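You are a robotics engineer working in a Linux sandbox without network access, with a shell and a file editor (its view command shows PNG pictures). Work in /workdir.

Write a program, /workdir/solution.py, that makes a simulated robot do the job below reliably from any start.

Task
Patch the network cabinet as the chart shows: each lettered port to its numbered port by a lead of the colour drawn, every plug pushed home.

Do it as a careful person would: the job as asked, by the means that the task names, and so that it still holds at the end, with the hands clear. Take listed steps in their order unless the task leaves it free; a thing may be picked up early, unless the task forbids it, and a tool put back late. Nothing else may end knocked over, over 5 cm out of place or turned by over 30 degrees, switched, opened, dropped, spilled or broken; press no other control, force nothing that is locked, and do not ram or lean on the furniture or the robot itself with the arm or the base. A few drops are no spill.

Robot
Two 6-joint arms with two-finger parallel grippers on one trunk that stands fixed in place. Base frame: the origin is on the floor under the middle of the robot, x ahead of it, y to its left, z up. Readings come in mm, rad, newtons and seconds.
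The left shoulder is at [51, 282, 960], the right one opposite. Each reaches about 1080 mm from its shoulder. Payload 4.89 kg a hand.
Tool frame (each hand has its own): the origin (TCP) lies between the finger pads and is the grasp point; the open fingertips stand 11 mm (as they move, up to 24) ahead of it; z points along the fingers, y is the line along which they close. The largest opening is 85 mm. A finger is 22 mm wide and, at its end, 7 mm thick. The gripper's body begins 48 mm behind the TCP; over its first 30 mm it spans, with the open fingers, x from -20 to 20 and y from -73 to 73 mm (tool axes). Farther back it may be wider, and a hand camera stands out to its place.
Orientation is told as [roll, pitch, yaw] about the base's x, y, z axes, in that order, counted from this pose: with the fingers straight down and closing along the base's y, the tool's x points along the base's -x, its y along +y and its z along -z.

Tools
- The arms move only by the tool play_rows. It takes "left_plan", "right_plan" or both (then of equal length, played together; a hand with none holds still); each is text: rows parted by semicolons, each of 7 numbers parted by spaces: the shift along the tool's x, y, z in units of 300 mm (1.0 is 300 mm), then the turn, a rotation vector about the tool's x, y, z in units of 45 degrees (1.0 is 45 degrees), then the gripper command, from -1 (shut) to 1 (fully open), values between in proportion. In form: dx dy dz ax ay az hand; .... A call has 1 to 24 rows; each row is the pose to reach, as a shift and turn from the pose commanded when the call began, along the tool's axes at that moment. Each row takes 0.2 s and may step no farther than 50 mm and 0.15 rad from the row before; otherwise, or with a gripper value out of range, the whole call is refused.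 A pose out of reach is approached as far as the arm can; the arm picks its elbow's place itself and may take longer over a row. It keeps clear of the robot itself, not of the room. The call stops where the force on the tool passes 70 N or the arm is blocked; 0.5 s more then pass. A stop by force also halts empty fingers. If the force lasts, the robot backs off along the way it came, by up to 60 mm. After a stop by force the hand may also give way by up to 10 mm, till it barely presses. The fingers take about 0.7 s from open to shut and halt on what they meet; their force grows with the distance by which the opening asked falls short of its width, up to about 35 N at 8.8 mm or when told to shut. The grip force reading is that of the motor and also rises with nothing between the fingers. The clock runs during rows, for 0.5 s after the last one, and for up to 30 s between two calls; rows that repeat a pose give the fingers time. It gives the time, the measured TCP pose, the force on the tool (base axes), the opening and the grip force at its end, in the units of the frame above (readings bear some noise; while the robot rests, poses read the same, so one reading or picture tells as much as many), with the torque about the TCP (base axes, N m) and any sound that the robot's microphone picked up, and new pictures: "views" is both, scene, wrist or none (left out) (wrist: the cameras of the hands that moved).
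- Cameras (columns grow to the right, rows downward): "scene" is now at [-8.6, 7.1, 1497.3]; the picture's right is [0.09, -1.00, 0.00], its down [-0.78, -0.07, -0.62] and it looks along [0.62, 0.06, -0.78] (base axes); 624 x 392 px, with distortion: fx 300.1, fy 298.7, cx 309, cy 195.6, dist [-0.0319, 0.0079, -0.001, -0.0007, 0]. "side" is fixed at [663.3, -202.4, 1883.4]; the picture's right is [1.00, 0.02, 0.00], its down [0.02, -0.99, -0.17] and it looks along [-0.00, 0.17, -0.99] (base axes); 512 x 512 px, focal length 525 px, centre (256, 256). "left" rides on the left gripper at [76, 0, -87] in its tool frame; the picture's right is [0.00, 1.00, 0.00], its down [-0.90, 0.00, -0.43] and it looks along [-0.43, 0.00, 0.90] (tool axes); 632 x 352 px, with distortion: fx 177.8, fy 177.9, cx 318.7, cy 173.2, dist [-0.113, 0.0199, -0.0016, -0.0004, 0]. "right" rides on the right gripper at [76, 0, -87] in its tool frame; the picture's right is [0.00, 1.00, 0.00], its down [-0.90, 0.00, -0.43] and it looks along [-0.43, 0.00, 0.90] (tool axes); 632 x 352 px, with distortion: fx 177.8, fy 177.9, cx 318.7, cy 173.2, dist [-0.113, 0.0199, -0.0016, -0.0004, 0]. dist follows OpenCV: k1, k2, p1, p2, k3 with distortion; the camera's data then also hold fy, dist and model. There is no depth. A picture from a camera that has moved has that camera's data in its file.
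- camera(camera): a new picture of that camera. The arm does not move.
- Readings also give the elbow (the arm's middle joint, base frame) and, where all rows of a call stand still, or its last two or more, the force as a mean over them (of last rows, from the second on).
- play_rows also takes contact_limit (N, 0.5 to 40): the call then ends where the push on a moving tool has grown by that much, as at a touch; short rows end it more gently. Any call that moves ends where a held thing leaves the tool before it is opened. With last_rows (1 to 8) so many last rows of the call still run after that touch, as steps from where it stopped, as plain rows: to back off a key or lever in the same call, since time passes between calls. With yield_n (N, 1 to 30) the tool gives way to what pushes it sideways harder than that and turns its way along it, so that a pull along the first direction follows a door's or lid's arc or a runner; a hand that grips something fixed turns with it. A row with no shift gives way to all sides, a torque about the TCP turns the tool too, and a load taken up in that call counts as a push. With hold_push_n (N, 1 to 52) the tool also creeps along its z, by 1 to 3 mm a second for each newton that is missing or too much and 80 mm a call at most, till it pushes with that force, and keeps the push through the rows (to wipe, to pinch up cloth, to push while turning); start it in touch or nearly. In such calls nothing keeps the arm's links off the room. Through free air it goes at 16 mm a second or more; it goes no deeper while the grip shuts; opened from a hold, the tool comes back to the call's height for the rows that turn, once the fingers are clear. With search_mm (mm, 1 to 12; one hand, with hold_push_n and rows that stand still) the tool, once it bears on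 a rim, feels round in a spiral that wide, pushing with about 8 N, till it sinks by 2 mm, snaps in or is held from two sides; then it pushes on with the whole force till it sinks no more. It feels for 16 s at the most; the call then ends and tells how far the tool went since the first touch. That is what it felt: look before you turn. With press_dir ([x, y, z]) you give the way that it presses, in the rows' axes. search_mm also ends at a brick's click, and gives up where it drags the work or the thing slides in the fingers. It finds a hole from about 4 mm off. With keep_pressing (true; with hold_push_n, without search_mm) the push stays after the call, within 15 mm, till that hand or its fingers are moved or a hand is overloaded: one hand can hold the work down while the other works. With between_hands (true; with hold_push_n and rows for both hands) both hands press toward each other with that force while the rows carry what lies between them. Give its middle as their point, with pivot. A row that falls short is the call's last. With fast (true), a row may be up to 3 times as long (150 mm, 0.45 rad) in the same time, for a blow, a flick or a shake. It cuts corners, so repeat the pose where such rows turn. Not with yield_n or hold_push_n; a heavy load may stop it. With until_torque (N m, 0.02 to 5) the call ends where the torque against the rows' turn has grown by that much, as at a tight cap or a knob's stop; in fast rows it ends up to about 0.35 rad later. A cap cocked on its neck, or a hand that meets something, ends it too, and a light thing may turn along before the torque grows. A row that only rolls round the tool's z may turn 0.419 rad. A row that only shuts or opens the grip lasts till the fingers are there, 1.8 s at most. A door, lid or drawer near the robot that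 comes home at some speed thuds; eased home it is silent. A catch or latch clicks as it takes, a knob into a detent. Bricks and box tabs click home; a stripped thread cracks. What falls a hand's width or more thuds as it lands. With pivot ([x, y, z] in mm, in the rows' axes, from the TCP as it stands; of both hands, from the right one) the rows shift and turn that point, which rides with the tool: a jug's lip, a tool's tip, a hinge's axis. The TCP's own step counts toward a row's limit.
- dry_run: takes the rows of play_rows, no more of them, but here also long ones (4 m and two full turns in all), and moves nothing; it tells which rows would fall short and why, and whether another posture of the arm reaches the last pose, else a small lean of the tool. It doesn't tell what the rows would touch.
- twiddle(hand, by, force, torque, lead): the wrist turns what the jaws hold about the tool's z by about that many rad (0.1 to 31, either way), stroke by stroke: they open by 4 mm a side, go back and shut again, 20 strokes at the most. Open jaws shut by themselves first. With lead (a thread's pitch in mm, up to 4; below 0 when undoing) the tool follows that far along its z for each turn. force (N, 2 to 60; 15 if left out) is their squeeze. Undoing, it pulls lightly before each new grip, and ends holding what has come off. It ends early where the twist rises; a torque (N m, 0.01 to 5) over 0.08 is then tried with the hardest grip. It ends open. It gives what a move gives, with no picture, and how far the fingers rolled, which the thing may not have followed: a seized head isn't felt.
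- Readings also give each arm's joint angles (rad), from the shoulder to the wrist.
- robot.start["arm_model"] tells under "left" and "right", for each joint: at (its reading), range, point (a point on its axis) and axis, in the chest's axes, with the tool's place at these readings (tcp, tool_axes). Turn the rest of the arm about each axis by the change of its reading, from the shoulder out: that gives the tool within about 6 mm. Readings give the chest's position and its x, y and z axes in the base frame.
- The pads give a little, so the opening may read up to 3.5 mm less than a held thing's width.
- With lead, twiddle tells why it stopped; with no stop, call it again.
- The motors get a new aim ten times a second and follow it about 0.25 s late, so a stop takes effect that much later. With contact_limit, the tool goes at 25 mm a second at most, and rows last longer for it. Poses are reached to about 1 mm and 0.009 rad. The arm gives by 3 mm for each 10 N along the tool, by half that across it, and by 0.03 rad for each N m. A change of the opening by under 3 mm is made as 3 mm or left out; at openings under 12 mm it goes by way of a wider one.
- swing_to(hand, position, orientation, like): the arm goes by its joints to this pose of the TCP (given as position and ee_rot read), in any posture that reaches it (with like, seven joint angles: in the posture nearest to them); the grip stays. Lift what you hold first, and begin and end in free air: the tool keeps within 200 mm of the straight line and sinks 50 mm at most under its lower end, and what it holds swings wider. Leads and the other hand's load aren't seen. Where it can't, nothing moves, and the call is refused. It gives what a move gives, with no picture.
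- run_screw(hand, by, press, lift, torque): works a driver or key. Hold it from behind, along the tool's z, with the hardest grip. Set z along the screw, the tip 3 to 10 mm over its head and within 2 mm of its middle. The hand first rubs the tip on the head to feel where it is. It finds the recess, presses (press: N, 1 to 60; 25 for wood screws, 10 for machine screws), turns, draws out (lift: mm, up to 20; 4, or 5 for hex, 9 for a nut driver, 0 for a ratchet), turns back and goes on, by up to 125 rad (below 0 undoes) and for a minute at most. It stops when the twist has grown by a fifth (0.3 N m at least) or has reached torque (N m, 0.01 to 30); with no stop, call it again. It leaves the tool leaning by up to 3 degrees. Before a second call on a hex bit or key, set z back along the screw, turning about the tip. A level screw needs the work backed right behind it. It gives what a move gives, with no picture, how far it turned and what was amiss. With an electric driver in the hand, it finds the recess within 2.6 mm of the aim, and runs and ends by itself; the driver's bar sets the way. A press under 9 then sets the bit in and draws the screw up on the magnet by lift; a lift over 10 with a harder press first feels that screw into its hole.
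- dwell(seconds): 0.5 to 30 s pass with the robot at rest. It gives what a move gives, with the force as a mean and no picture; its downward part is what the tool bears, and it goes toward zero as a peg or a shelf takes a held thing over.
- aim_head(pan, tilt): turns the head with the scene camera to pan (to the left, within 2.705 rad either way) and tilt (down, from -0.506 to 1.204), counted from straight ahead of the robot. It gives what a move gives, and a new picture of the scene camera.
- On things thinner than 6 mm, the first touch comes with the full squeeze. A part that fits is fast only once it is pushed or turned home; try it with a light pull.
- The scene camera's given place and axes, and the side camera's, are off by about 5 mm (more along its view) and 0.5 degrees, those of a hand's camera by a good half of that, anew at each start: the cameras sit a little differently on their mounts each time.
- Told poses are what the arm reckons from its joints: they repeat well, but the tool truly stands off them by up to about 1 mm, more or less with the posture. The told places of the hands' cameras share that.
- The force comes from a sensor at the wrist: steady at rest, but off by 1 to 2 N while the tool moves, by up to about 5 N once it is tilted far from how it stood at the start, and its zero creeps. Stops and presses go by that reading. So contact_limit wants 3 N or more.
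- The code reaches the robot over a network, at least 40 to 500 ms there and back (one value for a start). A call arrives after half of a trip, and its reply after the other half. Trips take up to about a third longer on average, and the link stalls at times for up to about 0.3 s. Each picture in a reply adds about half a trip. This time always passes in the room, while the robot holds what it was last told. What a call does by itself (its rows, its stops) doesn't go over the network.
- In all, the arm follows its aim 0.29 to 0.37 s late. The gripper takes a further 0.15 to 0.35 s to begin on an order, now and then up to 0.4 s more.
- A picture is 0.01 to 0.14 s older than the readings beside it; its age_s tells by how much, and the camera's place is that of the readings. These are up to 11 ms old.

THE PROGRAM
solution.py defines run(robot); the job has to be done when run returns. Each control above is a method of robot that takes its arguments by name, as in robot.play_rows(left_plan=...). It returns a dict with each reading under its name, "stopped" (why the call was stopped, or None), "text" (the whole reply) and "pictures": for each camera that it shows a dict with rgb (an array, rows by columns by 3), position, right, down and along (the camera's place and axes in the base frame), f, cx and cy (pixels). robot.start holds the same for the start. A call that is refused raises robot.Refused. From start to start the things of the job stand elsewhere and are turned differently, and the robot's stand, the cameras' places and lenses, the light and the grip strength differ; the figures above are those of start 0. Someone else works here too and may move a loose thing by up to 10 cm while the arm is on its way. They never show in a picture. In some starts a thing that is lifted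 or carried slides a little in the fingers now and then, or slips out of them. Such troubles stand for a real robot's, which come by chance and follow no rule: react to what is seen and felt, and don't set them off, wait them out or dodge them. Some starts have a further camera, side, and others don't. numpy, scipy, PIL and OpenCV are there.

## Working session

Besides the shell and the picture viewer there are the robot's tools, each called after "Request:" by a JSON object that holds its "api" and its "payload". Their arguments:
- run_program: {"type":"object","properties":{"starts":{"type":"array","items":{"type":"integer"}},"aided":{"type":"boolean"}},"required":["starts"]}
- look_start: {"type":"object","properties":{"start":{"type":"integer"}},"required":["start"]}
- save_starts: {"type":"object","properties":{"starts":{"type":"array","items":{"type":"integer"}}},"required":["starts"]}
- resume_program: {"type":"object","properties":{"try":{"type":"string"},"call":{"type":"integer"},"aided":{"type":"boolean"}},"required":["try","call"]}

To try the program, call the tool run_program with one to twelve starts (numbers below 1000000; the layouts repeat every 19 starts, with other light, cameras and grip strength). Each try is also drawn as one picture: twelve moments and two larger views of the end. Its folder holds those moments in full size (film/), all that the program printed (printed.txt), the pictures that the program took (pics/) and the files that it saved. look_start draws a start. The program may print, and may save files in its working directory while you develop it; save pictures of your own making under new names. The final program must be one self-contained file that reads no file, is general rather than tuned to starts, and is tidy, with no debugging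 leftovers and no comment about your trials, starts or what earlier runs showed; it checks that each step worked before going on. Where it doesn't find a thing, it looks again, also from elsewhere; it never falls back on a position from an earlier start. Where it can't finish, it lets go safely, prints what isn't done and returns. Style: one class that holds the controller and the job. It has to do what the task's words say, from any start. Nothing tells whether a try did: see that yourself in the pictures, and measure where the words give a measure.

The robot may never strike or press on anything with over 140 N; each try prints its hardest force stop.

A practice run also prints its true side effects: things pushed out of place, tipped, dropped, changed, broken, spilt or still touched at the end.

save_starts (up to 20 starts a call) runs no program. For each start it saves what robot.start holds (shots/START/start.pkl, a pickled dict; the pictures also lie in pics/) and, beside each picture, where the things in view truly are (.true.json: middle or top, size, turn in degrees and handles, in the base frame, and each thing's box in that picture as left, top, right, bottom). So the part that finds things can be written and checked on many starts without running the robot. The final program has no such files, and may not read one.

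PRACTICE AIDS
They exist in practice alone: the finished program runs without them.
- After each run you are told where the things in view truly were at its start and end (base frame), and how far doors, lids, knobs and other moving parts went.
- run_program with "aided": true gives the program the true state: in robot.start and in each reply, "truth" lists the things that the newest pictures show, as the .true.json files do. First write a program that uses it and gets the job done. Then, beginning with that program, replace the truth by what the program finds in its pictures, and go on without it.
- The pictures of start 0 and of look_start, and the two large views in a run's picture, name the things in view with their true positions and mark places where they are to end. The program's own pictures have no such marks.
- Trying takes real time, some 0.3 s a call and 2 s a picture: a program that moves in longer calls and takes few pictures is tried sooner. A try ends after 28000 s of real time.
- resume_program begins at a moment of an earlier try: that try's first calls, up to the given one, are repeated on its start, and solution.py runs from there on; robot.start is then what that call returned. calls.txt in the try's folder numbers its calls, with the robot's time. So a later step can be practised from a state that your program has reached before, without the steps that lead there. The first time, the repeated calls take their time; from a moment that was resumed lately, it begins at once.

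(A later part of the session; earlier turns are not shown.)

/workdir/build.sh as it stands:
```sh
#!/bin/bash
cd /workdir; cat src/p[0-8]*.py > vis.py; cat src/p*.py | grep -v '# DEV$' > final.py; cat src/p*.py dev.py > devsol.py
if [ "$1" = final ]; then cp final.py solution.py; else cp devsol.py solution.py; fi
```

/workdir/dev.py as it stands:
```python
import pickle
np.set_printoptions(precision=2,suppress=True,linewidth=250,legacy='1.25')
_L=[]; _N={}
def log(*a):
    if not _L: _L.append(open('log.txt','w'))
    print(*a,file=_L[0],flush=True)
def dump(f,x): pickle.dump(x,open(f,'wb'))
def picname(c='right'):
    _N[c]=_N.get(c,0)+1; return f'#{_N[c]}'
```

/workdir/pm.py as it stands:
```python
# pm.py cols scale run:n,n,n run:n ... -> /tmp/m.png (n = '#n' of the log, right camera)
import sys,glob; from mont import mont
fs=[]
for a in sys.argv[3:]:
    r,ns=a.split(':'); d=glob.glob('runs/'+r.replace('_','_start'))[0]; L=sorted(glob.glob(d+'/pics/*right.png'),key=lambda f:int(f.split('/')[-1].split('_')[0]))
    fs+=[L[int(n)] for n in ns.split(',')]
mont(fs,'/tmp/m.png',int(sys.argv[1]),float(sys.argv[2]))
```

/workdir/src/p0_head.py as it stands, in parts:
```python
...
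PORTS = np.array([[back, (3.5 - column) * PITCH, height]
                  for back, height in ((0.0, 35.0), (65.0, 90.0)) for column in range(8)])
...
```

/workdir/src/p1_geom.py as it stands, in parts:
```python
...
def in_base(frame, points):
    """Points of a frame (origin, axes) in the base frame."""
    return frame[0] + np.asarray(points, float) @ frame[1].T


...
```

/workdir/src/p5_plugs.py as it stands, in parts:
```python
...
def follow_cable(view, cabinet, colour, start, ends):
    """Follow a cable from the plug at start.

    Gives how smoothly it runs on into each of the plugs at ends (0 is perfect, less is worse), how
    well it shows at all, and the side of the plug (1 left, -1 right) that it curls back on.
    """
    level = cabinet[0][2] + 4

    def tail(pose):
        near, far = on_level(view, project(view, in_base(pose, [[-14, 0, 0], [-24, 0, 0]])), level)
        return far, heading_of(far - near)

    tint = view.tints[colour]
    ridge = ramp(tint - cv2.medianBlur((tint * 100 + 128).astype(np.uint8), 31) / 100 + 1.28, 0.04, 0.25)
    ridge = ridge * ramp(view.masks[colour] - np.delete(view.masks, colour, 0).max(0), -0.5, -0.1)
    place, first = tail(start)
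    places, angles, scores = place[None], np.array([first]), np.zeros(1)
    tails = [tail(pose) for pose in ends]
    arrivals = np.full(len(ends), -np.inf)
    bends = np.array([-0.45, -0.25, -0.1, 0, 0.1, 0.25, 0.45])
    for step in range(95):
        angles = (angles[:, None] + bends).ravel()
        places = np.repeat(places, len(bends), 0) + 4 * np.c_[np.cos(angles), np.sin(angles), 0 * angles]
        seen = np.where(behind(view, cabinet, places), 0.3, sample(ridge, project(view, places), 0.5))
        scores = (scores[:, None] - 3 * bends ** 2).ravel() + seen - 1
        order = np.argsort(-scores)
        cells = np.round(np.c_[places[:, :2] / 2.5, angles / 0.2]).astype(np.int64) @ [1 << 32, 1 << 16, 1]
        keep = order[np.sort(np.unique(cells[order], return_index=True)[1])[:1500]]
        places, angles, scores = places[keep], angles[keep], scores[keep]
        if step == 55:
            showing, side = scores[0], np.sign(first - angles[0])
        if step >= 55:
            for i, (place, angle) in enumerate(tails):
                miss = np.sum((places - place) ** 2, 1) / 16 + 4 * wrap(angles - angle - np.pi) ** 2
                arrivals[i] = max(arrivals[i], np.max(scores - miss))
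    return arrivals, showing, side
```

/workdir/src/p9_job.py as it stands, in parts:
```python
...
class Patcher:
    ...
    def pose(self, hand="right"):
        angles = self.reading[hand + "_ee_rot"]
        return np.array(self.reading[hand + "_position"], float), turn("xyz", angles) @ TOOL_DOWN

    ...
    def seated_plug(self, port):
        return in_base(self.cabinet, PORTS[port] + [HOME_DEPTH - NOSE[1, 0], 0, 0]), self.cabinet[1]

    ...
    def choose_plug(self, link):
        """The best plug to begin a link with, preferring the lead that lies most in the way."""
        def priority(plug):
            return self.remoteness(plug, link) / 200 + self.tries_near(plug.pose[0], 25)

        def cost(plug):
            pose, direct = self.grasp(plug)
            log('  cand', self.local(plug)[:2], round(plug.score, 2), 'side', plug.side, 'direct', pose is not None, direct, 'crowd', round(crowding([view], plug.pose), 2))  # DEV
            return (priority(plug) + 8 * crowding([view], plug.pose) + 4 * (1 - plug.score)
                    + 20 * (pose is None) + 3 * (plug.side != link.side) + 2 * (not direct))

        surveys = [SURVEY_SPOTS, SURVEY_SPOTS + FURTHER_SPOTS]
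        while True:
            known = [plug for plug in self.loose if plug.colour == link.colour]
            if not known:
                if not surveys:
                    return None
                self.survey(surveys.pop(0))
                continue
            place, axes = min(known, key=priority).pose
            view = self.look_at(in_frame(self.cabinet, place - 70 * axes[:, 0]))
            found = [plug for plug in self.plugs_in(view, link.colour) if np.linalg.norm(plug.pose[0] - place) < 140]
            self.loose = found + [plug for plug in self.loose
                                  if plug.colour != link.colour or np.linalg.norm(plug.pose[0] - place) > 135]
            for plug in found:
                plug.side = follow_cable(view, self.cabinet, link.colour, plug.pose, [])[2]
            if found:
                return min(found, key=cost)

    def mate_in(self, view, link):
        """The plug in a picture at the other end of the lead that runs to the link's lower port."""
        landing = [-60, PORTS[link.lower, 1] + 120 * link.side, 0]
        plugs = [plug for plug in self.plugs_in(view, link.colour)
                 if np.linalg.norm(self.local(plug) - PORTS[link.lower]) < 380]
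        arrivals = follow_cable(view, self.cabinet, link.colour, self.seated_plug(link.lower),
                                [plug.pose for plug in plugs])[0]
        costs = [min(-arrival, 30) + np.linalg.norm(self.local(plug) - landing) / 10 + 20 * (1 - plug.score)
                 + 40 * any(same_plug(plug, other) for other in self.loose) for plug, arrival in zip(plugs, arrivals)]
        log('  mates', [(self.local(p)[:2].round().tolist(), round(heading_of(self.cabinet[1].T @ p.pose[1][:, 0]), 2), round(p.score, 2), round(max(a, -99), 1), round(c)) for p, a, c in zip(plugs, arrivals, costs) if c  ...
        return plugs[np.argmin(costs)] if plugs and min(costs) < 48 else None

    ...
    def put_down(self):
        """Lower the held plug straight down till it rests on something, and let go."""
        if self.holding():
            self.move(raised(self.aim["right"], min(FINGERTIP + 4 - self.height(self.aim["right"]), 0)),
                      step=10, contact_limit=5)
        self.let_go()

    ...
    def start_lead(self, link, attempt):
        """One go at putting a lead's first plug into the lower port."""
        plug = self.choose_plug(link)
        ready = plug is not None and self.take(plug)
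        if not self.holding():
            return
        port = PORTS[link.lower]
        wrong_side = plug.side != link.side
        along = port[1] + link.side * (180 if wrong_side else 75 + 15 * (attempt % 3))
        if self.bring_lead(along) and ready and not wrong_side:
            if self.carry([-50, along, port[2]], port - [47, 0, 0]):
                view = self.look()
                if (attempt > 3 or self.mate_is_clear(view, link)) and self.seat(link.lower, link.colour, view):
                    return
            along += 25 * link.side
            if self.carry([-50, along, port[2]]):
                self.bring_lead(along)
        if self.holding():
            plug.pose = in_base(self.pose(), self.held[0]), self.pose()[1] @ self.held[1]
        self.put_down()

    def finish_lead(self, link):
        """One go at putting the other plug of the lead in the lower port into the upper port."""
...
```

```bash
cd /workdir && python3 - <<'E'
p='src/p9_job.py'; s=open(p).read()
s=s.replace('''                plug.side = follow_cable(view, self.cabinet, link.colour, plug.pose, [])[2]
''','''                others = [other for other in found if other is not plug]
                arrivals, plug.side = follow_cable(view, self.cabinet, link.colour, plug.pose, others)
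                plug.mate = others[np.argmax(arrivals)] if others else None
''')
s=s.replace('''        arrivals = follow_cable(view, self.cabinet, link.colour, self.seated_plug(link.lower),
                                [plug.pose for plug in plugs])[0]
''','''        arrivals, _ = follow_cable(view, self.cabinet, link.colour, self.seated_plug(link.lower), plugs)
''')
s=s.replace('''        port = PORTS[link.lower]
        wrong_side''','''        self.loose = [other for other in self.loose if other is not plug and other is not plug.mate]
        port = PORTS[link.lower]
        wrong_side''')
s=s.replace('''            plug.pose = in_base(self.pose(), self.held[0]), self.pose()[1] @ self.held[1]
        self.put_down()
''','''            plug.pose = in_base(self.pose(), self.held[0]), self.pose()[1] @ self.held[1]
        self.loose.append(plug)
        self.put_down()
''')
open(p,'w').write(s)
p='src/p5_plugs.py'; s=open(p).read()
s=s.replace('''    Gives how smoothly it runs on into each of the plugs at ends (0 is perfect, less is worse), how
    well it shows at all, and the side of the plug (1 left, -1 right) that it curls back on.''','''    Gives how smoothly it runs on into each of the plugs in ends (0 is perfect, less is worse), and
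    the side of the plug (1 left, -1 right) that it curls back on.''')
s=s.replace("tails = [tail(pose) for pose in ends]","tails = [tail(plug.pose) for plug in ends]")
s=s.replace("showing, side = scores[0], np.sign(first - angles[0])","side = np.sign(first - angles[0])").replace("return arrivals, showing, side","return arrivals, side")
open(p,'w').write(s)
E
./build.sh; cat > lg.sh <<'E'
#!/bin/bash
# lg.sh run start [pattern-to-drop]
grep -v "${3:-^chart}" /workdir/runs/$1_start$2/log.txt | cut -c1-${W:-170}
E
chmod +x lg.sh; cat > sm.py <<'E'
# one-line-per-run summary
import sys,glob,re
for d in sorted(glob.glob(f'runs/{sys.argv[1]}_start*'),key=lambda d:int(d.split('start')[1])):
    try: L=open(d+'/log.txt').read().split('\n')
    except: continue
    seq=[]
    for l in L:
        if l.startswith('LOWER'): seq.append(' L'+l.split()[1])
        elif l.startswith('UPPER'): seq.append('u')
        elif '!! stop' in l and 'sank' not in l: seq.append('D' if 'left the tool' in l else 'X' if 'passed its limit' in l else '!' if 'force on the tool' in l else 'R')
        elif 'search' in l: seq.append('s')
        elif 'not there' in l: seq.append('?')
        elif l.startswith('survey'): seq.append('V')
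        elif l.startswith('cabinet'): seq.append('C')
        elif 'heard' in l: seq.append('h')
    F=[max(float(x.split(':')[1]) for x in l.split('[')[0].split()[1:]) for l in L if l.startswith('  push') and ':' in l]
    print(d.split('start')[1],''.join(seq),'Fmax',max(F,default=0),open(d+'/printed.txt').read().strip().replace('\n',' ')[-60:])
E
```

```text
(no output)
```

Request:
{"api": "run_program", "payload": {"starts": [20,22,24,28,33,34,31,30]}}

```text
start 20: the program ran to its end; ended at 781 s after 311 calls; force stops 0; side effects: none; picture: runs/009_start20/film.png
truly, at the start (base frame, mm): blue patch lead middle [394.0, -149.0, 745.0]; blue plug middle [493.0, -128.0, 748.0], turned -65.0 degrees; blue plug middle [474.0, -88.0, 748.0], turned -65.0 degrees; yellow patch lead middle [854.0, -40.0, 751.0]; yellow plug middle [766.0, -86.0, 748.0], turned 105.0 degrees; yellow plug middle [755.0, -44.0, 748.0], turned 105.0 degrees; blue patch lead middle [447.0, -73.0, 752.0]; blue plug middle [542.0, -47.0, 748.0], turned -64.0 degrees; blue plug middle [522.0, -8.0, 748.0], turned -64.0 degrees; green patch lead middle [942.0, -60.0, 745.0]; green plug middle [841.0, -60.0, 748.0], turned 77.0 degrees; green plug middle [850.0, -17.0, 748.0], turned 77.0 degrees; red patch lead middle [344.0, -1.0, 745.0]; red plug middle [441.0, -29.0, 748.0], turned -93.0 degrees; red plug middle [444.0, 15.0, 748.0], turned -93.0 degrees; yellow patch lead middle [970.0, 54.0, 745.0]
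truly, at the end (base frame, mm): blue patch lead middle [574.0, -27.0, 801.0]; blue plug middle [555.0, 86.0, 832.0], turned 7.0 degrees; blue plug middle [622.0, 29.0, 777.0], turned 5.0 degrees; yellow patch lead middle [746.0, -68.0, 753.0]; yellow plug middle [694.0, 31.0, 750.0], turned -46.0 degrees; yellow plug middle [814.0, -3.0, 750.0], turned -33.0 degrees; blue patch lead middle [626.0, -22.0, 781.0]; blue plug middle [615.0, 94.0, 832.0], turned 8.0 degrees; blue plug middle [593.0, 25.0, 777.0], turned 5.0 degrees; green patch lead middle [664.0, -47.0, 774.0]; green plug middle [727.0, 47.0, 810.0], turned -34.0 degrees; green plug middle [765.0, -80.0, 756.0], turned -90.0 degrees; red patch lead middle [702.0, -11.0, 789.0]; red plug middle [674.0, 102.0, 832.0], turned 8.0 degrees; red plug middle [653.0, 33.0, 777.0], turned 7.0 degrees; yellow patch lead middle [970.0, 54.0, 745.0]
Not done: D to 5 (green).
6 780.6

start 22: the program ran to its end; ended at 746 s after 315 calls; force stops 0; side effects: none; picture: runs/009_start22/film.png
truly, at the start (base frame, mm): blue patch lead middle [448.0, -50.0, 745.0]; blue plug middle [549.0, -45.0, 748.0], turned -75.0 degrees; blue plug middle [537.0, -2.0, 748.0], turned -75.0 degrees; yellow patch lead middle [898.0, -28.0, 745.0]; yellow plug middle [800.0, -52.0, 748.0], turned 91.0 degrees; yellow plug middle [799.0, -8.0, 748.0], turned 91.0 degrees; blue patch lead middle [281.0, 9.0, 745.0]; blue plug middle [381.0, -10.0, 748.0], turned -88.0 degrees; blue plug middle [379.0, 34.0, 748.0], turned -88.0 degrees; green patch lead middle [977.0, -23.0, 746.0]; green plug middle [876.0, -27.0, 748.0], turned 79.0 degrees; green plug middle [883.0, 17.0, 748.0], turned 80.0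 degrees; red patch lead middle [336.0, 89.0, 745.0]; red plug middle [435.0, 67.0, 748.0], turned -90.0 degrees; red plug middle [435.0, 111.0, 748.0], turned -90.0 degrees; yellow patch lead middle [964.0, 70.0, 745.0]
truly, at the end (base frame, mm): blue patch lead middle [616.0, 24.0, 776.0]; blue plug middle [605.0, 136.0, 832.0], turned 9.0 degrees; blue plug middle [587.0, 66.0, 777.0], turned 8.0 degrees; yellow patch lead middle [548.0, 14.0, 791.0]; yellow plug middle [575.0, 130.0, 832.0], turned 8.0 degrees; yellow plug middle [559.0, 61.0, 777.0], turned 12.0 degrees; blue patch lead middle [570.0, 14.0, 808.0]; blue plug middle [546.0, 125.0, 832.0], turned 11.0 degrees; blue plug middle [616.0, 72.0, 777.0], turned 8.0 degrees; green patch lead middle [791.0, -84.0, 745.0]; green plug middle [664.0, -43.0, 748.0], turned 62.0 degrees; green plug middle [861.0, 28.0, 748.0], turned -20.0 degrees; red patch lead middle [692.0, -30.0, 756.0]; red plug middle [762.0, 51.0, 748.0], turned -19.0 degrees; red plug middle [647.0, 77.0, 777.0], turned 11.0 degrees; yellow patch lead middle [964.0, 70.0, 745.0]
Not done: E to 4 (red).
7 745.8

start 24: the program ran to its end; ended at 1153 s after 469 calls; force stops 0; side effects: none; picture: runs/009_start24/film.png
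truly, at the start (base frame, mm): blue patch lead middle [424.0, -8.0, 745.0]; blue plug middle [485.0, -89.0, 748.0], turned -130.0 degrees; blue plug middle [514.0, -55.0, 748.0], turned -130.0 degrees; yellow patch lead middle [843.0, -316.0, 745.0]; yellow plug middle [746.0, -287.0, 748.0], turned 61.0 degrees; yellow plug middle [768.0, -248.0, 748.0], turned 60.0 degrees; blue patch lead middle [407.0, 165.0, 746.0]; blue plug middle [407.0, 67.0, 748.0], turned -162.0 degrees; blue plug middle [472.0, 78.0, 748.0], turned -153.0 degrees; green patch lead middle [920.0, -257.0, 745.0]; green plug middle [822.0, -231.0, 748.0], turned 62.0 degrees; green plug middle [843.0, -192.0, 748.0], turned 62.0 degrees; red patch lead middle [442.0, 176.0, 746.0]; red plug middle [519.0, 102.0, 748.0], turned -125.0 degrees; red plug middle [530.0, 143.0, 748.0], turned -127.0 degrees; yellow patch lead middle [939.0, -193.0, 745.0]
truly, at the end (base frame, mm): blue patch lead middle [573.0, -70.0, 786.0]; blue plug middle [643.0, 23.0, 832.0], turned -40.0 degrees; blue plug middle [577.0, -5.0, 777.0], turned -40.0 degrees; yellow patch lead middle [512.0, -16.0, 808.0]; yellow plug middle [619.0, 43.0, 832.0], turned -43.0 degrees; yellow plug middle [555.0, 15.0, 777.0], turned -41.0 degrees; blue patch lead middle [556.0, -55.0, 797.0]; blue plug middle [597.0, 63.0, 832.0], turned -43.0 degrees; blue plug middle [599.0, -24.0, 777.0], turned -44.0 degrees; green patch lead middle [617.0, -109.0, 791.0]; green plug middle [643.0, -64.0, 777.0], turned -44.0 degrees; green plug middle [665.0, 2.0, 832.0], turned -40.0 degrees; red patch lead middle [617.0, -109.0, 790.0]; red plug middle [622.0, -45.0, 777.0], turned 138.0 degrees; red plug middle [688.0, -17.0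, 832.0], turned 139.0 degrees; yellow patch lead middle [939.0, -193.0, 745.0]
Not done: H to 7 (red).
12 1153.0

start 28: the program ran to its end; ended at 730 s after 276 calls; force stops 0; side effects: none; picture: runs/009_start28/film.png
truly, at the start (base frame, mm): blue patch lead middle [468.0, -98.0, 745.0]; blue plug middle [560.0, -80.0, 748.0], turned -78.0 degrees; blue plug middle [551.0, -37.0, 748.0], turned -78.0 degrees; yellow patch lead middle [953.0, 3.0, 746.0]; yellow plug middle [866.0, -61.0, 748.0], turned 116.0 degrees; yellow plug middle [861.0, -13.0, 748.0], turned 119.0 degrees; blue patch lead middle [385.0, -41.0, 745.0]; blue plug middle [485.0, -53.0, 748.0], turned -84.0 degrees; blue plug middle [481.0, -9.0, 748.0], turned -84.0 degrees; green patch lead middle [980.0, 70.0, 745.0]; green plug middle [895.0, 27.0, 748.0], turned 98.0 degrees; green plug middle [874.0, 64.0, 748.0], turned 105.0 degrees; red patch lead middle [308.0, 16.0, 745.0]; red plug middle [408.0, 30.0, 748.0], turned -69.0 degrees; red plug middle [392.0, 72.0, 748.0], turned -69.0 degrees; yellow patch lead middle [965.0, 131.0, 745.0]
truly, at the end (base frame, mm): blue patch lead middle [635.0, -3.0, 784.0]; blue plug middle [551.0, 88.0, 832.0], turned 16.0 degrees; blue plug middle [623.0, 38.0, 777.0], turned 10.0 degrees; yellow patch lead middle [953.0, 3.0, 746.0]; yellow plug middle [866.0, -61.0, 748.0], turned 116.0 degrees; yellow plug middle [861.0, -13.0, 748.0], turned 119.0 degrees; blue patch lead middle [638.0, -9.0, 779.0]; blue plug middle [608.0, 102.0, 832.0], turned 13.0 degrees; blue plug middle [594.0, 32.0, 777.0], turned 12.0 degrees; green patch lead middle [985.0, 70.0, 745.0]; green plug middle [895.0, 27.0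, 748.0], turned 98.0 degrees; green plug middle [885.0, 62.0, 748.0], turned 110.0 degrees; red patch lead middle [792.0, -63.0, 747.0]; red plug middle [787.0, 35.0, 749.0], turned 18.0 degrees; red plug middle [761.0, 29.0, 749.0], turned 3.0 degrees; yellow patch lead middle [965.0, 131.0, 745.0]
Not done: E to 4 (red).
4 729.6

start 33: the program ran to its end; ended at 1151 s after 499 calls; force stops 0; side effects: none; picture: runs/009_start33/film.png
truly, at the start (base frame, mm): blue patch lead middle [467.0, -89.0, 745.0]; blue plug middle [558.0, -132.0, 748.0], turned -102.0 degrees; blue plug middle [568.0, -89.0, 748.0], turned -102.0 degrees; yellow patch lead middle [783.0, -310.0, 745.0]; yellow plug middle [711.0, -245.0, 748.0], turned 45.0 degrees; yellow plug middle [743.0, -214.0, 748.0], turned 45.0 degrees; blue patch lead middle [445.0, 78.0, 745.0]; blue plug middle [519.0, 8.0, 748.0], turned -120.0 degrees; blue plug middle [541.0, 46.0, 748.0], turned -120.0 degrees; green patch lead middle [913.0, -302.0, 745.0]; green plug middle [813.0, -285.0, 748.0], turned 68.0 degrees; green plug middle [830.0, -244.0, 748.0], turned 68.0 degrees; red patch lead middle [491.0, 172.0, 745.0]; red plug middle [548.0, 88.0, 748.0], turned -133.0 degrees; red plug middle [578.0, 120.0, 748.0], turned -133.0 degrees; yellow patch lead middle [994.0, -281.0, 745.0]
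truly, at the end (base frame, mm): blue patch lead middle [621.0, -108.0, 792.0]; blue plug middle [697.0, -16.0, 832.0], turned -42.0 degrees; blue plug middle [629.0, -42.0, 777.0], turned -43.0 degrees; yellow patch lead middle [561.0, -31.0, 815.0]; yellow plug middle [674.0, 6.0, 832.0], turned -46.0 degrees; yellow plug middle [608.0, -20.0, 777.0], turned -42.0 degrees; blue patch lead middle [603.0, -90.0, 803.0]; blue plug middle [653.0, 26.0, 832.0], turned -42.0 degrees; blue plug middle [650.0, -61.0, 777.0], turned -46.0 degrees; green patch lead middle [664.0, -146.0, 796.0]; green plug middle [694.0, -103.0, 777.0], turned -45.0 degrees; green plug middle [718.0, -36.0, 832.0], turned -43.0 degrees; red patch lead middle [668.0, -149.0, 791.0]; red plug middle [739.0, -57.0, 832.0], turned -45.0 degrees; red plug middle [672.0, -83.0, 777.0], turned -43.0 degrees; yellow patch lead middle [718.0, -197.0, 805.0]
16 1150.9

start 34: the program ran to its end; ended at 1196 s after 372 calls; force stops 0; side effects: none; picture: runs/009_start34/film.png
truly, at the start (base frame, mm): blue patch lead middle [451.0, -152.0, 745.0]; blue plug middle [552.0, -160.0, 748.0], turned -82.0 degrees; blue plug middle [545.0, -117.0, 748.0], turned -82.0 degrees; yellow patch lead middle [970.0, -168.0, 745.0]; yellow plug middle [869.0, -170.0, 748.0], turned 79.0 degrees; yellow plug middle [878.0, -127.0, 748.0], turned 79.0 degrees; blue patch lead middle [313.0, -113.0, 745.0]; blue plug middle [414.0, -119.0, 748.0], turned -82.0 degrees; blue plug middle [407.0, -75.0, 748.0], turned -80.0 degrees; green patch lead middle [799.0, -10.0, 745.0]; green plug middle [738.0, -91.0, 748.0], turned 131.0 degrees; green plug middle [709.0, -58.0, 748.0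], turned 131.0 degrees; red patch lead middle [327.0, -39.0, 745.0]; red plug middle [429.0, -31.0, 748.0], turned -72.0 degrees; red plug middle [414.0, 11.0, 748.0], turned -73.0 degrees; yellow patch lead middle [982.0, 33.0, 745.0]
truly, at the end (base frame, mm): blue patch lead middle [498.0, -38.0, 806.0]; blue plug middle [519.0, 73.0, 832.0], turned -12.0 degrees; blue plug middle [564.0, -4.0, 777.0], turned -14.0 degrees; yellow patch lead middle [970.0, -168.0, 745.0]; yellow plug middle [869.0, -170.0, 748.0], turned 79.0 degrees; yellow plug middle [878.0, -127.0, 748.0], turned 79.0 degrees; blue patch lead middle [751.0, -60.0, 745.0]; blue plug middle [656.0, -64.0, 750.0], turned -116.0 degrees; blue plug middle [655.0, -30.0, 750.0], turned -91.0 degrees; green patch lead middle [672.0, -143.0, 753.0]; green plug middle [693.0, -42.0, 752.0], turned -36.0 degrees; green plug middle [698.0, -88.0, 754.0], turned 41.0 degrees; red patch lead middle [621.0, -71.0, 799.0]; red plug middle [637.0, 48.0, 832.0], turned -10.0 degrees; red plug middle [593.0, -10.0, 777.0], turned -14.0 degrees; yellow patch lead middle [982.0, 33.0, 745.0]
Not done: D to 5 (green).
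4 1195.8

start 31: the program ran to its end; ended at 1004 s after 437 calls; force stops 0; side effects: none; picture: runs/009_start31/film.png
truly, at the start (base frame, mm): blue patch lead middle [433.0, -24.0, 745.0]; blue plug middle [505.0, -95.0, 748.0], turned -122.0 degrees; blue plug middle [529.0, -58.0, 748.0], turned -122.0 degrees; yellow patch lead middle [787.0, -283.0, 745.0]; yellow plug middle [708.0, -222.0, 748.0], turned 42.0 degrees; yellow plug middle [741.0, -192.0, 748.0], turned 42.0 degrees; blue patch lead middle [526.0, 72.0, 751.0]; blue plug middle [565.0, -19.0, 748.0], turned -145.0 degrees; blue plug middle [602.0, 6.0, 748.0], turned -145.0 degrees; green patch lead middle [897.0, -326.0, 745.0]; green plug middle [817.0, -264.0, 748.0], turned 40.0 degrees; green plug middle [851.0, -236.0, 748.0], turned 40.0 degrees; red patch lead middle [417.0, 150.0, 745.0]; red plug middle [490.0, 80.0, 748.0], turned -121.0 degrees; red plug middle [513.0, 118.0, 748.0], turned -121.0 degrees; yellow patch lead middle [973.0, -253.0, 747.0]
truly, at the end (base frame, mm): blue patch lead middle [650.0, -57.0, 817.0]; blue plug middle [673.0, 63.0, 832.0], turned -36.0 degrees; blue plug middle [681.0, -24.0, 777.0], turned -40.0 degrees; yellow patch lead middle [592.0, -20.0, 812.0]; yellow plug middle [696.0, 45.0, 832.0], turned -39.0 degrees; yellow plug middle [634.0, 12.0, 777.0], turned -37.0 degrees; blue patch lead middle [620.0, -47.0, 809.0]; blue plug middle [658.0, -7.0, 777.0], turned -36.0 degrees; blue plug middle [720.0, 27.0, 832.0], turned -40.0 degrees; green patch lead middle [701.0, -108.0, 815.0]; green plug middle [728.0, -61.0, 777.0], turned -39.0 degrees; green plug middle [744.0, 8.0, 832.0], turned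 -37.0 degrees; red patch lead middle [727.0, -202.0, 752.0]; red plug middle [835.0, -203.0, 748.0], turned -68.0 degrees; red plug middle [776.0, -98.0, 777.0], turned -37.0 degrees; yellow patch lead middle [972.0, -217.0, 745.0]
Not done: H to 7 (red).
13 1003.9

start 30: the program ran to its end; ended at 1498 s after 581 calls; force stops 0; side effects: none; picture: runs/009_start30/film.png
truly, at the start (base frame, mm): blue patch lead middle [389.0, -125.0, 745.0]; blue plug middle [484.0, -156.0, 748.0], turned -99.0 degrees; blue plug middle [491.0, -112.0, 748.0], turned -99.0 degrees; yellow patch lead middle [916.0, -192.0, 745.0]; yellow plug middle [816.0, -193.0, 748.0], turned 78.0 degrees; yellow plug middle [825.0, -150.0, 748.0], turned 78.0 degrees; blue patch lead middle [272.0, -51.0, 745.0]; blue plug middle [366.0, -90.0, 748.0], turned -99.0 degrees; blue plug middle [373.0, -46.0, 748.0], turned -99.0 degrees; green patch lead middle [944.0, -100.0, 745.0]; green plug middle [844.0, -117.0, 748.0], turned 87.0 degrees; green plug middle [846.0, -73.0, 748.0], turned 87.0 degrees; red patch lead middle [288.0, 13.0, 745.0]; red plug middle [386.0, -13.0, 748.0], turned -92.0 degrees; red plug middle [387.0, 31.0, 748.0], turned -92.0 degrees; yellow patch lead middle [982.0, -24.0, 745.0]
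truly, at the end (base frame, mm): blue patch lead middle [569.0, -130.0, 806.0]; blue plug middle [537.0, -9.0, 832.0], turned -7.0 degrees; blue plug middle [585.0, -82.0, 777.0], turned -11.0 degrees; yellow patch lead middle [510.0, -124.0, 812.0]; yellow plug middle [565.0, -13.0, 832.0], turned -11.0 degrees; yellow plug middle [527.0, -73.0, 777.0], turned -7.0 degrees; blue patch lead middle [591.0, -136.0, 791.0]; blue plug middle [596.0, -18.0, 832.0], turned -7.0 degrees; blue plug middle [556.0, -77.0, 777.0], turned -7.0 degrees; green patch lead middle [643.0, -141.0, 788.0]; green plug middle [644.0, -91.0, 777.0], turned -11.0 degrees; green plug middle [626.0, -22.0, 832.0], turned -8.0 degrees; red patch lead middle [647.0, -137.0, 776.0]; red plug middle [654.0, -27.0, 832.0], turned -10.0 degrees; red plug middle [615.0, -87.0, 777.0], turned -8.0 degrees; yellow patch lead middle [688.0, -155.0, 807.0]
16 1498.1
```

```bash
cd /workdir; python3 sm.py 009; ./lg.sh 009 31 'chart\|track\|inhand\|push\|cand' | tail -22;  ./lg.sh 009 22 'chart\|track\|inhand\|push' | tail -32
```

```text
20 CV L1u L2u L3! L3 L3! L3!! L3us L4 L4R! L4R! L4V? L4? L4? Fmax 29.0 Not done: D to 5 (green). 6 780.6
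22 CV L1u L0u L2u L3R! L3u!!u!u!!u!!u!!u!! Fmax 20.0 Not done: E to 4 (red). 7 745.8
24 CV L1 L1u L2u L3! L3u L4u L5u L0u L6VV! L6! L6! L6 L6! L6! Fmax 21.0 Not done: H to 7 (red). 12 1153.0
28 CV L1u L2!u L3!R! L3!sR! L3V!!R! L3V!s! L3! L3! Fmax 35.0 Not done: E to 4 (red). 4 729.6
30 CV L1u L2s! L2u L3u L4h L4u L0u L5u L6VV! L6u L7 L7! L7u Fmax 26.0 16 1498.1
31 CV L2u L1u L0u L3! L3u L4u L5u L6u!Du!u!u!u!u!! Fmax 18.0 Not done: H to 7 (red). 13 1003.9
33 CV L1u L2sus L0sus L3su L4us L5u L6VV! L6su L7u Fmax 20.0 16 1150.9
34 CV L2s! L2! L2! L2u L3u!!u!u!uu L4!! L4R L4!s! L4! L4!! L4! Fmax 34.0 Not done: D to 5 (green). 4 1195.8
  pic #76 [ -65. -190.   86.]
  fit [ -51.67 -201.33    6.67] [ 0.05 -0.   -0.65] 0.29 crowd [0.01 0.01 0.02 0.   0.   0.  ]
  !! stop stopped in row 5 (right hand): the force on the tool changed by as muc at [ -50.23 -201.87   38.99] off [-1.56  0.03 12.92]
  grip 0.0 along 6.0 [ 6.17 -0.3  32.44] 0.15 False [-0.84 -0.39 -0.1 ]
UPPER 15 943.3
  pic #77 [ -62. -155.  183.]
  mates [([-51.0, -201.0], -0.57, 0.97, -4.4, 6)]
  pic #78 [-110. -257.  110.]
  pic #79 [ -65. -192.   85.]
  fit [ -52.2  -201.37    6.84] [ 0.05  0.01 -0.65] 0.3 crowd [0.02 0.02 0.04 0.   0.   0.  ]
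  !! stop stopped in row 6 (right hand): the force on the tool changed by as muc at [ -71.64 -187.17   34.69] off [-0.88 -0.69  8.62]
  grip 0.0 along -20.0 [-19.71   0.43  32.03] 0.15 False [-0.77 -0.47  0.4 ]
UPPER 15 963.0
  pic #80 [ -62. -154.  183.]
  mates [([-51.0, -200.0], -0.74, 0.96, -4.3, 6)]
  pic #81 [-120. -246.  110.]
  pic #82 [ -62. -189.   85.]
  fit [ -50.77 -199.92    6.95] [ 0.04 -0.   -0.65] 0.21 crowd [0.   0.   0.04 0.   0.   0.  ]
  !! stop stopped in row 6 (right hand): the force on the tool changed by as muc at [ -56.18 -196.1    31.99] off [ 0.46 -0.13  5.92]
  grip 14.1 along -4.0 [-3.86 -0.01 26.35] 0.15 True [-0.82 -0.25  1.  ]
  !! stop stopped in row 13 (right hand): the force on the tool changed by as mu at [ -72.42 -185.     31.39] off [0.38 0.02 3.39]
  pic #83 [-20.   1. 172.]
  fit [-58.7  -95.18   5.81] [-0.   -0.01 -0.53] 0.17 crowd [0. 0. 0. 0. 0. 0.]
  !! stop stopped in row 6 (right hand): the force on the tool changed by as muc at [-65.15 -91.65  30.04] off [ 0.06 -0.36  3.97]
  grip 14.0 along -4.0 [-3.45  0.15 25.39] 0.16 True [1.04 0.12 2.6 ]
  !! stop stopped in row 13 (right hand): the force on the tool changed by as mu at [-72.23 -94.84  30.44] off [-0.31  0.08  2.44]
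UPPER 12 639.5
  pic #50 [-62. -65. 183.]
  mates [([-61.0, -93.0], -0.53, 1.0, -1.9, 3), ([-46.0, -69.0], -0.53, 0.99, -2.3, 6), ([-28.0, 10.0], -0.53, 0.72, -25.6, 43), ([-106.0, 29.0], 3.14, 0.52, -36.4, 54)]
  pic #51 [-118. -153.  111.]
  pic #52 [-75. -85.  86.]
  fit [-58.68 -94.26   6.36] [ 0.   -0.   -0.52] 0.18 crowd [0. 0. 0. 0. 0. 0.]
  !! stop stopped in row 5 (right hand): the force on the tool changed by as muc at [-65.49 -91.28  29.94] off [ 0.64 -0.6   3.87]
  grip 14.0 along -4.0 [-4.23 -0.3  25.3 ] 0.14 True [0.38 0.44 2.7 ]
  !! stop stopped in row 13 (right hand): the force on the tool changed by as mu at [-72.69 -95.16  30.44] off [0.12 0.44 2.44]
UPPER 12 672.9
  pic #53 [-62. -65. 183.]
  mates [([-61.0, -93.0], -0.53, 1.0, -1.9, 3), ([-46.0, -69.0], -0.53, 0.99, -2.1, 6), ([-28.0, 11.0], -0.53, 0.66, -39.5, 49), ([-106.0, 27.0], 2.96, 0.46, -39.6, 55)]
  pic #54 [-118. -152.  110.]
  pic #55 [-74. -85.  85.]
  fit [-57.9  -94.73   5.48] [ 0.   -0.02 -0.51] 0.16 crowd [0. 0. 0. 0. 0. 0.]
  !! stop stopped in row 6 (right hand): the force on the tool changed by as muc at [-64.52 -91.56  29.84] off [ 0.36 -0.44  3.77]
  grip 14.0 along -4.0 [-3.2   0.3  25.53] 0.15 True [0.73 0.68 3.5 ]
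  !! stop stopped in row 13 (right hand): the force on the tool changed by as mu at [-72.06 -95.07  30.74] off [0.2  0.1  2.74]
UPPER 12 706.4
  pic #56 [-62. -65. 183.]
  mates [([-59.0, -94.0], -0.53, 1.0, -1.8, 3), ([-47.0, -69.0], -0.53, 1.0, -2.2, 6), ([-106.0, 27.0], 2.96, 0.4, -31.0, 56)]
  pic #57 [-116. -153.  110.]
  pic #58 [-73. -86.  85.]
  fit [-58.74 -94.17   6.29] [-0.01 -0.   -0.51] 0.17 crowd [0. 0. 0. 0. 0. 0.]
  !! stop stopped in row 5 (right hand): the force on the tool changed by as muc at [-65.91 -90.8   29.84] off [ 0.26 -1.01  3.77]
  grip 14.0 along -4.0 [-3.83  0.52 25.64] 0.15 True [ 0.77 -0.24  2.5 ]
  !! stop stopped in row 13 (right hand): the force on the tool changed by as mu at [-72.19 -94.64  30.44] off [-0.47  0.13  2.44]
  pic #59 [-21.   0. 174.]
```

```bash
cd /workdir && python3 pm.py 3 0.85 009_22:56,57,58 009_31:80,81,82 009_24:70,71,72; ./lg.sh 009 24 'chart\|track\|inhand\|push' | grep -A200 'LOWER 6' | head -48 | W=150 cut -c1-200
```

```text
LOWER 6 red -1 823.9
  pic #64 [-57. 275. 213.]
  pic #65 [153. 274. 213.]
  pic #66 [-68. -10. 214.]
  pic #67 [ -62. -250.  213.]
  pic #68 [ 122. -205.  216.]
survey [0 0 0 2] [(3, 66, -226), (3, 109, -226)]
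  pic #69 [-57. 276. 213.]
  pic #70 [153. 274. 213.]
  pic #71 [-68. -11. 213.]
  pic #72 [ -63. -250.  213.]
  pic #73 [ 122. -205.  215.]
  pic #74 [ 191. -119.  214.]
  pic #75 [212.  99. 215.]
  pic #76 [ 53. 389. 214.]
  pic #77 [-167.  148.  212.]
  pic #78 [-173. -149.  213.]
  pic #79 [  29. -358.  215.]
survey [2 0 0 2] [(0, 242, -189), (0, 281, -211), (3, 66, -225), (3, 109, -225)]
  pic #80 [ 163. -227.  209.]
  cand [ 240.92 -189.58] 1.0 side -1.0 direct True False crowd 0.06
  cand [ 279.35 -211.56] 1.0 side 1.0 direct True False crowd 0.01
  pic #81 [ 186. -218.  119.]
  pic #82 [ 203. -210.   84.]
  fit [ 244.5  -189.12    5.27] [-0.01 -0.01  1.06] 0.19 crowd [0. 0. 0. 0. 0. 0.]
  grip 14.7 along -4.0 [-3.22  0.56 29.41] 0.36 False [ 0.14 -1.21 -0.7 ]
  !! stop stopped in row 6 (right hand): the force on the tool changed by as muc at [ -68.13 -150.23   33.7 ] off [0.5  0.33 5.7 ]
LOWER 6 red -1 936.4
  pic #83 [ -96. -168.  214.]
  cand [ -50.51 -181.95] 0.94 side 1.0 direct True True crowd 0.3
  pic #84 [ -74. -262.  155.]
  pic #85 [ -66. -182.   86.]
  fit [ -51.32 -181.12    5.59] [ 0.01 -0.01 -0.02] 0.26 crowd [0.28 0.2  0.02 0.09 0.   0.  ]
  !! stop stopped in row 6 (right hand): the force on the tool changed by as muc at [ -35.96 -181.7    34.7 ] off [-0.23 -0.6   8.63]
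  grip 14.1 along 19.0 [19.61  0.24 26.39] 0.15 False [-0.02 -0.42 -0.2 ]
LOWER 6 red -1 957.2
  pic #86 [ -93. -204.  213.]
  cand [ -51.02 -182.62] 0.94 side 1.0 direct True True crowd 0.28
  cand [ -54.08 -161.21] 0.59 side -1.0 direct True True crowd 0.44
  pic #87 [ -92. -237.  154.]
  pic #88 [ -69. -158.   86.]
  fit [ -56.04 -159.85    6.53] [ 0.    0.13 -0.24] 0.21 crowd [0.15 0.29 0.31 0.   0.04 0.  ]
  !! stop stopped in row 6 (right hand): the force on the tool changed by as muc at [ -59.02 -158.32   36.1 ] off [ 0.14  1.04 10.35]
  grip 0.0 along -4.0 [-3.91 -0.12 29.57] 0.13 True [ 0.61 -0.53 -1.  ]
LOWER 6 red -1 977.9
  pic #89 [ -94. -169.  213.]
  cand [ -54.2  -182.02] 0.89 side 1.0 direct True True crowd 0.38
  pic #90 [ -78. -262.  155.]
```

View /tmp/m.png

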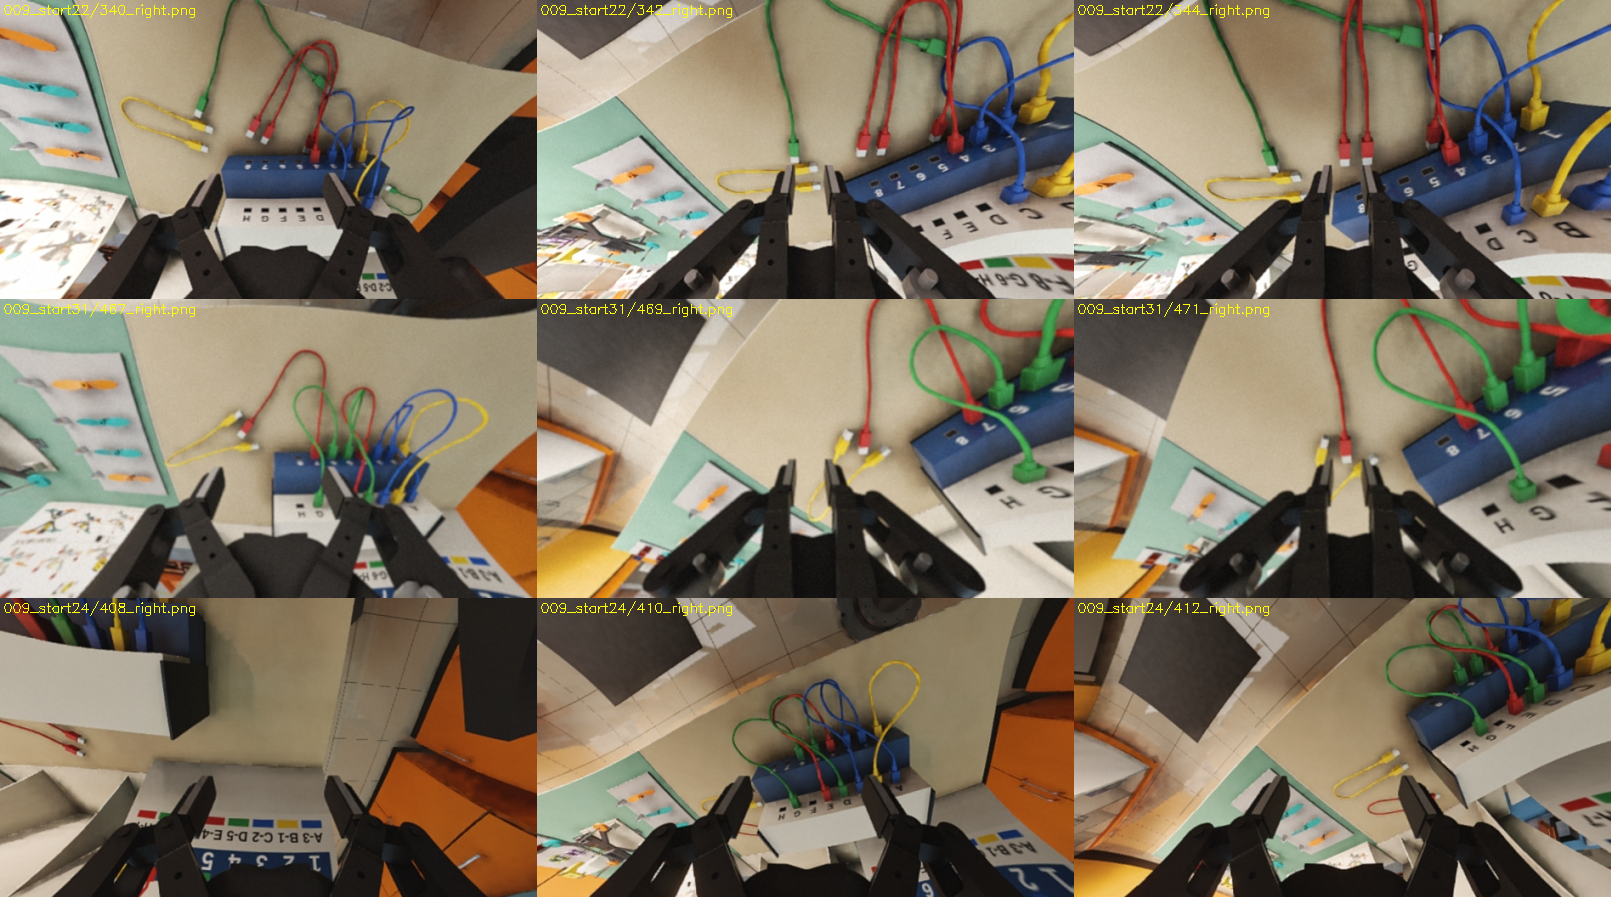

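```bash
cd /workdir && g(){ W=135 ./lg.sh 009 $1 'chart\|track\|inhand\|pic #' | sed 's/stopped in row .* at \[/at [/' ; }; echo 22; g 22 | grep -A22 'LOWER 3' | head -24; echo 20; g 20 | grep -A200 'LOWER 3' | head -48; echo 28; g 28 | grep -A200 'LOWER 3' | head -36
```

```text
22
LOWER 3 red -1 396.6
  cand [  28.83 -215.1 ] 1.0 side -1.0 direct True False crowd 0.15
  cand [  73.2  -217.01] 1.0 side 1.0 direct True False crowd 0.06
  fit [  29.16 -214.45    4.48] [-0.01 -0.04  1.5 ] 0.14 crowd [0. 0. 0. 0. 0. 0.]
  grip 15.1 along -4.0 [-3.85 -0.36 23.4 ] -0.22 False [0.31 0.05 2.1 ]
  !! stop t: 446.2
left_position: [340.2, 429.9, 1380.2]
left_ee_rot: [0.0, -0.001, 0.0]
left_force: [-0.1, 0.2, -0.4]
left_moment: [-0.04, -0.01, 0.0]
left_gripper_width: 85.3
left_gripper_force: 0.1
left_joint angles: [-0.534, -0.347, 0.0, 1.185, 0.836, 1.57 at [-20.57  -2.35 405.94] off [-62.6   22.23 322.27]
  !! stop at [-21.04  -2.16  90.24] off [-0.1  -0.5  62.24]
LOWER 3 red -1 463.5
  cand [ 16.3  225.79] 0.99 side 1.0 direct True True crowd 0.03
  cand [ 59.6  217.97] 0.98 side -1.0 direct True True crowd 0.06
  fit [ 61.39 217.02   5.47] [-0.07 -0.01 -1.76] 0.2 crowd [0. 0. 0. 0. 0. 0.]
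  grip 14.0 along -4.0 [-3.83  0.24 20.83] 0.15 True [ 0.75 -0.34  1.3 ]
  landed -45 82 -0.53 1.0 0.0
  push -2:0 1:1 3:2 6:3 7:7 9:10 11:10 13:9 [12.65 -1.2  -0.15] [-9.36 -0.65 -0.5 ] True
UPPER 12 538.8
  mates [([-44.0, -66.0], -0.35, 1.0, -2.4, 7), ([-37.0, -102.0], -0.53, 0.99, -1.9, 4), ([-26.0, 12.0], -0.7, 0.72, -6.1, 24)]
  fit [ -36.41 -101.3     5.9 ] [ 0.01 -0.02 -0.44] 0.17 crowd [0. 0. 0. 0. 0. 0.]
20
LOWER 3 red -1 265.4
  cand [  78.63 -213.2 ] 1.0 side -1.0 direct True False crowd 0.09
  cand [ 122.03 -220.67] 1.0 side 1.0 direct True False crowd 0.05
  fit [  78.46 -214.7     6.4 ] [-0.02 -0.02  1.41] 0.12 crowd [0. 0. 0. 0. 0. 0.]
  !! stop at [  66.74 -210.61   47.25] off [-2.66 -4.96 18.1 ]
  grip 0.0 along -4.0 [-4.57  0.67 42.88] -0.15 False [0.97 0.48 0.2 ]
LOWER 3 red -1 294.1
  cand [  77.59 -213.44] 1.0 side -1.0 direct True False crowd 0.13
  cand [ 120.5  -224.88] 0.93 side 1.0 direct True False crowd 0.06
  fit [  78.43 -214.7     6.65] [-0.03 -0.02  1.41] 0.13 crowd [0. 0. 0. 0. 0. 0.]
  grip 0.0 along 6.0 [ 4.92  1.88 29.38] -0.08 False [1.41 0.02 6.3 ]
LOWER 3 red -1 327.1
  cand [  83.3  -215.66] 1.0 side -1.0 direct True False crowd 0.06
  cand [ 120.75 -222.38] 1.0 side 1.0 direct True False crowd 0.07
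  fit [  82.1  -216.15    7.03] [-0.02 -0.02  1.37] 0.13 crowd [0. 0. 0. 0. 0. 0.]
  !! stop at [  70.92 -206.2    34.55] off [ 0.11 -3.22  5.53]
  grip 0.0 along 6.0 [ 5.28 -0.38 33.28] -0.08 False [-0.97  0.32  0.8 ]
LOWER 3 red -1 358.3
  cand [  81.7  -214.86] 1.0 side -1.0 direct True False crowd 0.12
  cand [ 120.89 -223.82] 1.0 side 1.0 direct True False crowd 0.04
  fit [ 121.07 -221.44    6.92] [-0.03 -0.01  1.41] 0.14 crowd [0. 0. 0. 0. 0. 0.]
  !! stop at [  94.82 -212.53   58.65] off [-0.77 -2.42  7.07]
  !! stop at [  94.39 -212.78   58.45] off [ -4.66 -14.52  28.57
  grip 0.0 along -4.0 [-4.29  0.65 59.21] -0.15 False [ 1.55 -0.5   0.5 ]
LOWER 3 red -1 392.1
  cand [-46.21 233.98] 0.99 side 1.0 direct True True crowd 0.04
  cand [ -3.05 224.53] 0.99 side -1.0 direct True True crowd 0.05
  fit [ -2.11 225.66   6.01] [-0.04 -0.   -1.77] 0.18 crowd [0. 0. 0. 0. 0. 0.]
  grip 13.9 along -4.0 [-3.97 -0.69 20.89] 0.15 True [1.07 0.47 1.1 ]
  push -2:-0 1:-0 3:3 6:4 7:8 9:11 9:12 12:10 [12.03  0.06  0.11] [-9.8  -0.99 -0.1 ] True
UPPER 12 467.2
  mates [([-62.0, -133.0], -0.47, 1.0, -2.0, 5)]
  fit [ -59.43 -134.      6.26] [ 0.05  0.08 -0.44] 0.25 crowd [0.02 0.   0.   0.19 0.15 0.13]
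  grip 13.9 along -4.0 [-3.9  -0.04 20.97] 0.15 True [ 0.29 -0.14  0.7 ]
  push -2:0 1:0 2:5 2:13 [ 1.91 -0.17 -0.41] [-12.58   0.17   1.2 ] False
  !! stop at [ 39.69 -15.31 112.25] off [-0.74  8.59  2.1 ]
  search [6.14 0.42 1.28] None
  push 6:1 6:9 7:14 7:17 7:19 7:25 7:26 7:29 8:29 10:29 12:27 13:28 16:24 18:24 19:23 [18.74  0.37  3.33] [-23.32   0.51  -0.8 ] True
LOWER 4 green -1 530.4
  cand [-128.5  -161.64] 0.91 side -1.0 direct True True crowd 0.18
  cand [ -88.32 -178.78] 0.68 side 1.0 direct True True crowd 0.24
  fit [-127.2  -162.22    6.37] [-0.08 -0.02  1.21] 0.27 crowd [0.28 0.3  0.21 0.09 0.   0.07]
  grip 3.1 along -36.0 [-36.46   0.31  22.62] 0.08 False [0.4  0.76 1.  ]
LOWER 4 green -1 598.7
  cand [-48.8  -97.73] 0.86 side -1.0 direct True True crowd 0.55
  fit [-51.31 -92.96  16.97] [-0.19 -0.11 -0.27] 0.32 crowd [0.21 0.14 0.07 0.12 0.12 0.11]
  grip 13.9 along 19.0 [18.57  0.   19.17] 0.12 False [ 0.69 -0.89  1.3 ]
  !! stop t: 639.6
28
LOWER 3 red -1 266.2
  cand [  75.69 -240.13] 1.0 side -1.0 direct True False crowd 0.0
  cand [ 117.96 -228.25] 1.0 side 1.0 direct False False crowd 0.03
  fit [  75.69 -240.19    8.2 ] [0.03 0.   1.82] 0.21 crowd [0. 0. 0. 0. 0. 0.]
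  !! stop at [  67.78 -234.08   31.33] off [-0.14 -1.01  1.13]
  grip 14.8 along -4.0 [-4.67  1.38 28.21] -0.41 False [ 1.57 -0.71  3.2 ]
  !! stop t: 325.2
left_position: [340.2, 430.1, 1380.0]
left_ee_rot: [-0.002, 0.002, 0.0]
left_force: [0.2, -0.1, 0.3]
left_moment: [0.02, 0.03, 0.02]
left_gripper_width: 85.3
left_gripper_force: 0.1
left_joint angles: [-0.534, -0.346, 0.0, 1.183, 0.834, 1.57 at [-14.72  12.42 419.03] off [-78.26  13.65 331.47]
  !! stop at [-15.25  12.35  92.73] off [ 0.2  -0.5  64.73]
LOWER 3 red -1 342.4
  cand [ 34.27 258.51] 0.98 side 1.0 direct True True crowd 0.01
  cand [ 78.43 261.65] 0.97 side -1.0 direct True True crowd 0.02
  fit [ 78.23 263.54   7.12] [ 0.03  0.02 -1.44] 0.22 crowd [0. 0. 0. 0. 0. 0.]
  grip 13.9 along -4.0 [-2.66 -0.02 20.96] 0.15 True [0.44 0.51 1.6 ]
  landed -48 8 -0.43 0.61 0.3
  landed -45 122 -0.43 1.0 0.0
  !! stop at [-46.92  12.83  56.03] off [ 4.63 -9.3   0.7 ]
  push -12:26 [-12.15  -2.78   0.18] [-26.06  -9.43   0.7 ] False
  !! stop at [-33.16   6.1   53.63] off [ 6.71  5.25 -1.98]
  search [ -1.25 -10.66   0.24] None
  !! stop t: 438.8
left_position: [340.6, 429.9, 1380.1]
left_ee_rot: [-0.002, 0.002, 0.0]
left_force: [0.2, 0.0, 0.2]
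left_moment: [0.0, 0.01, 0.0]
left_gripper_width: 85.3
left_gripper_force: 0.1
left_joint angles: [-0.534, -0.346, 0.0, 1.183, 0.834, 1.571,  at [ -8.43 -68.58 388.33] off [-43.43  42.9  308.  ]
  !! stop at [ -8.21 -68.94  88.83] off [ 0.3   0.3  60.83]
LOWER 3 red -1 455.2
```

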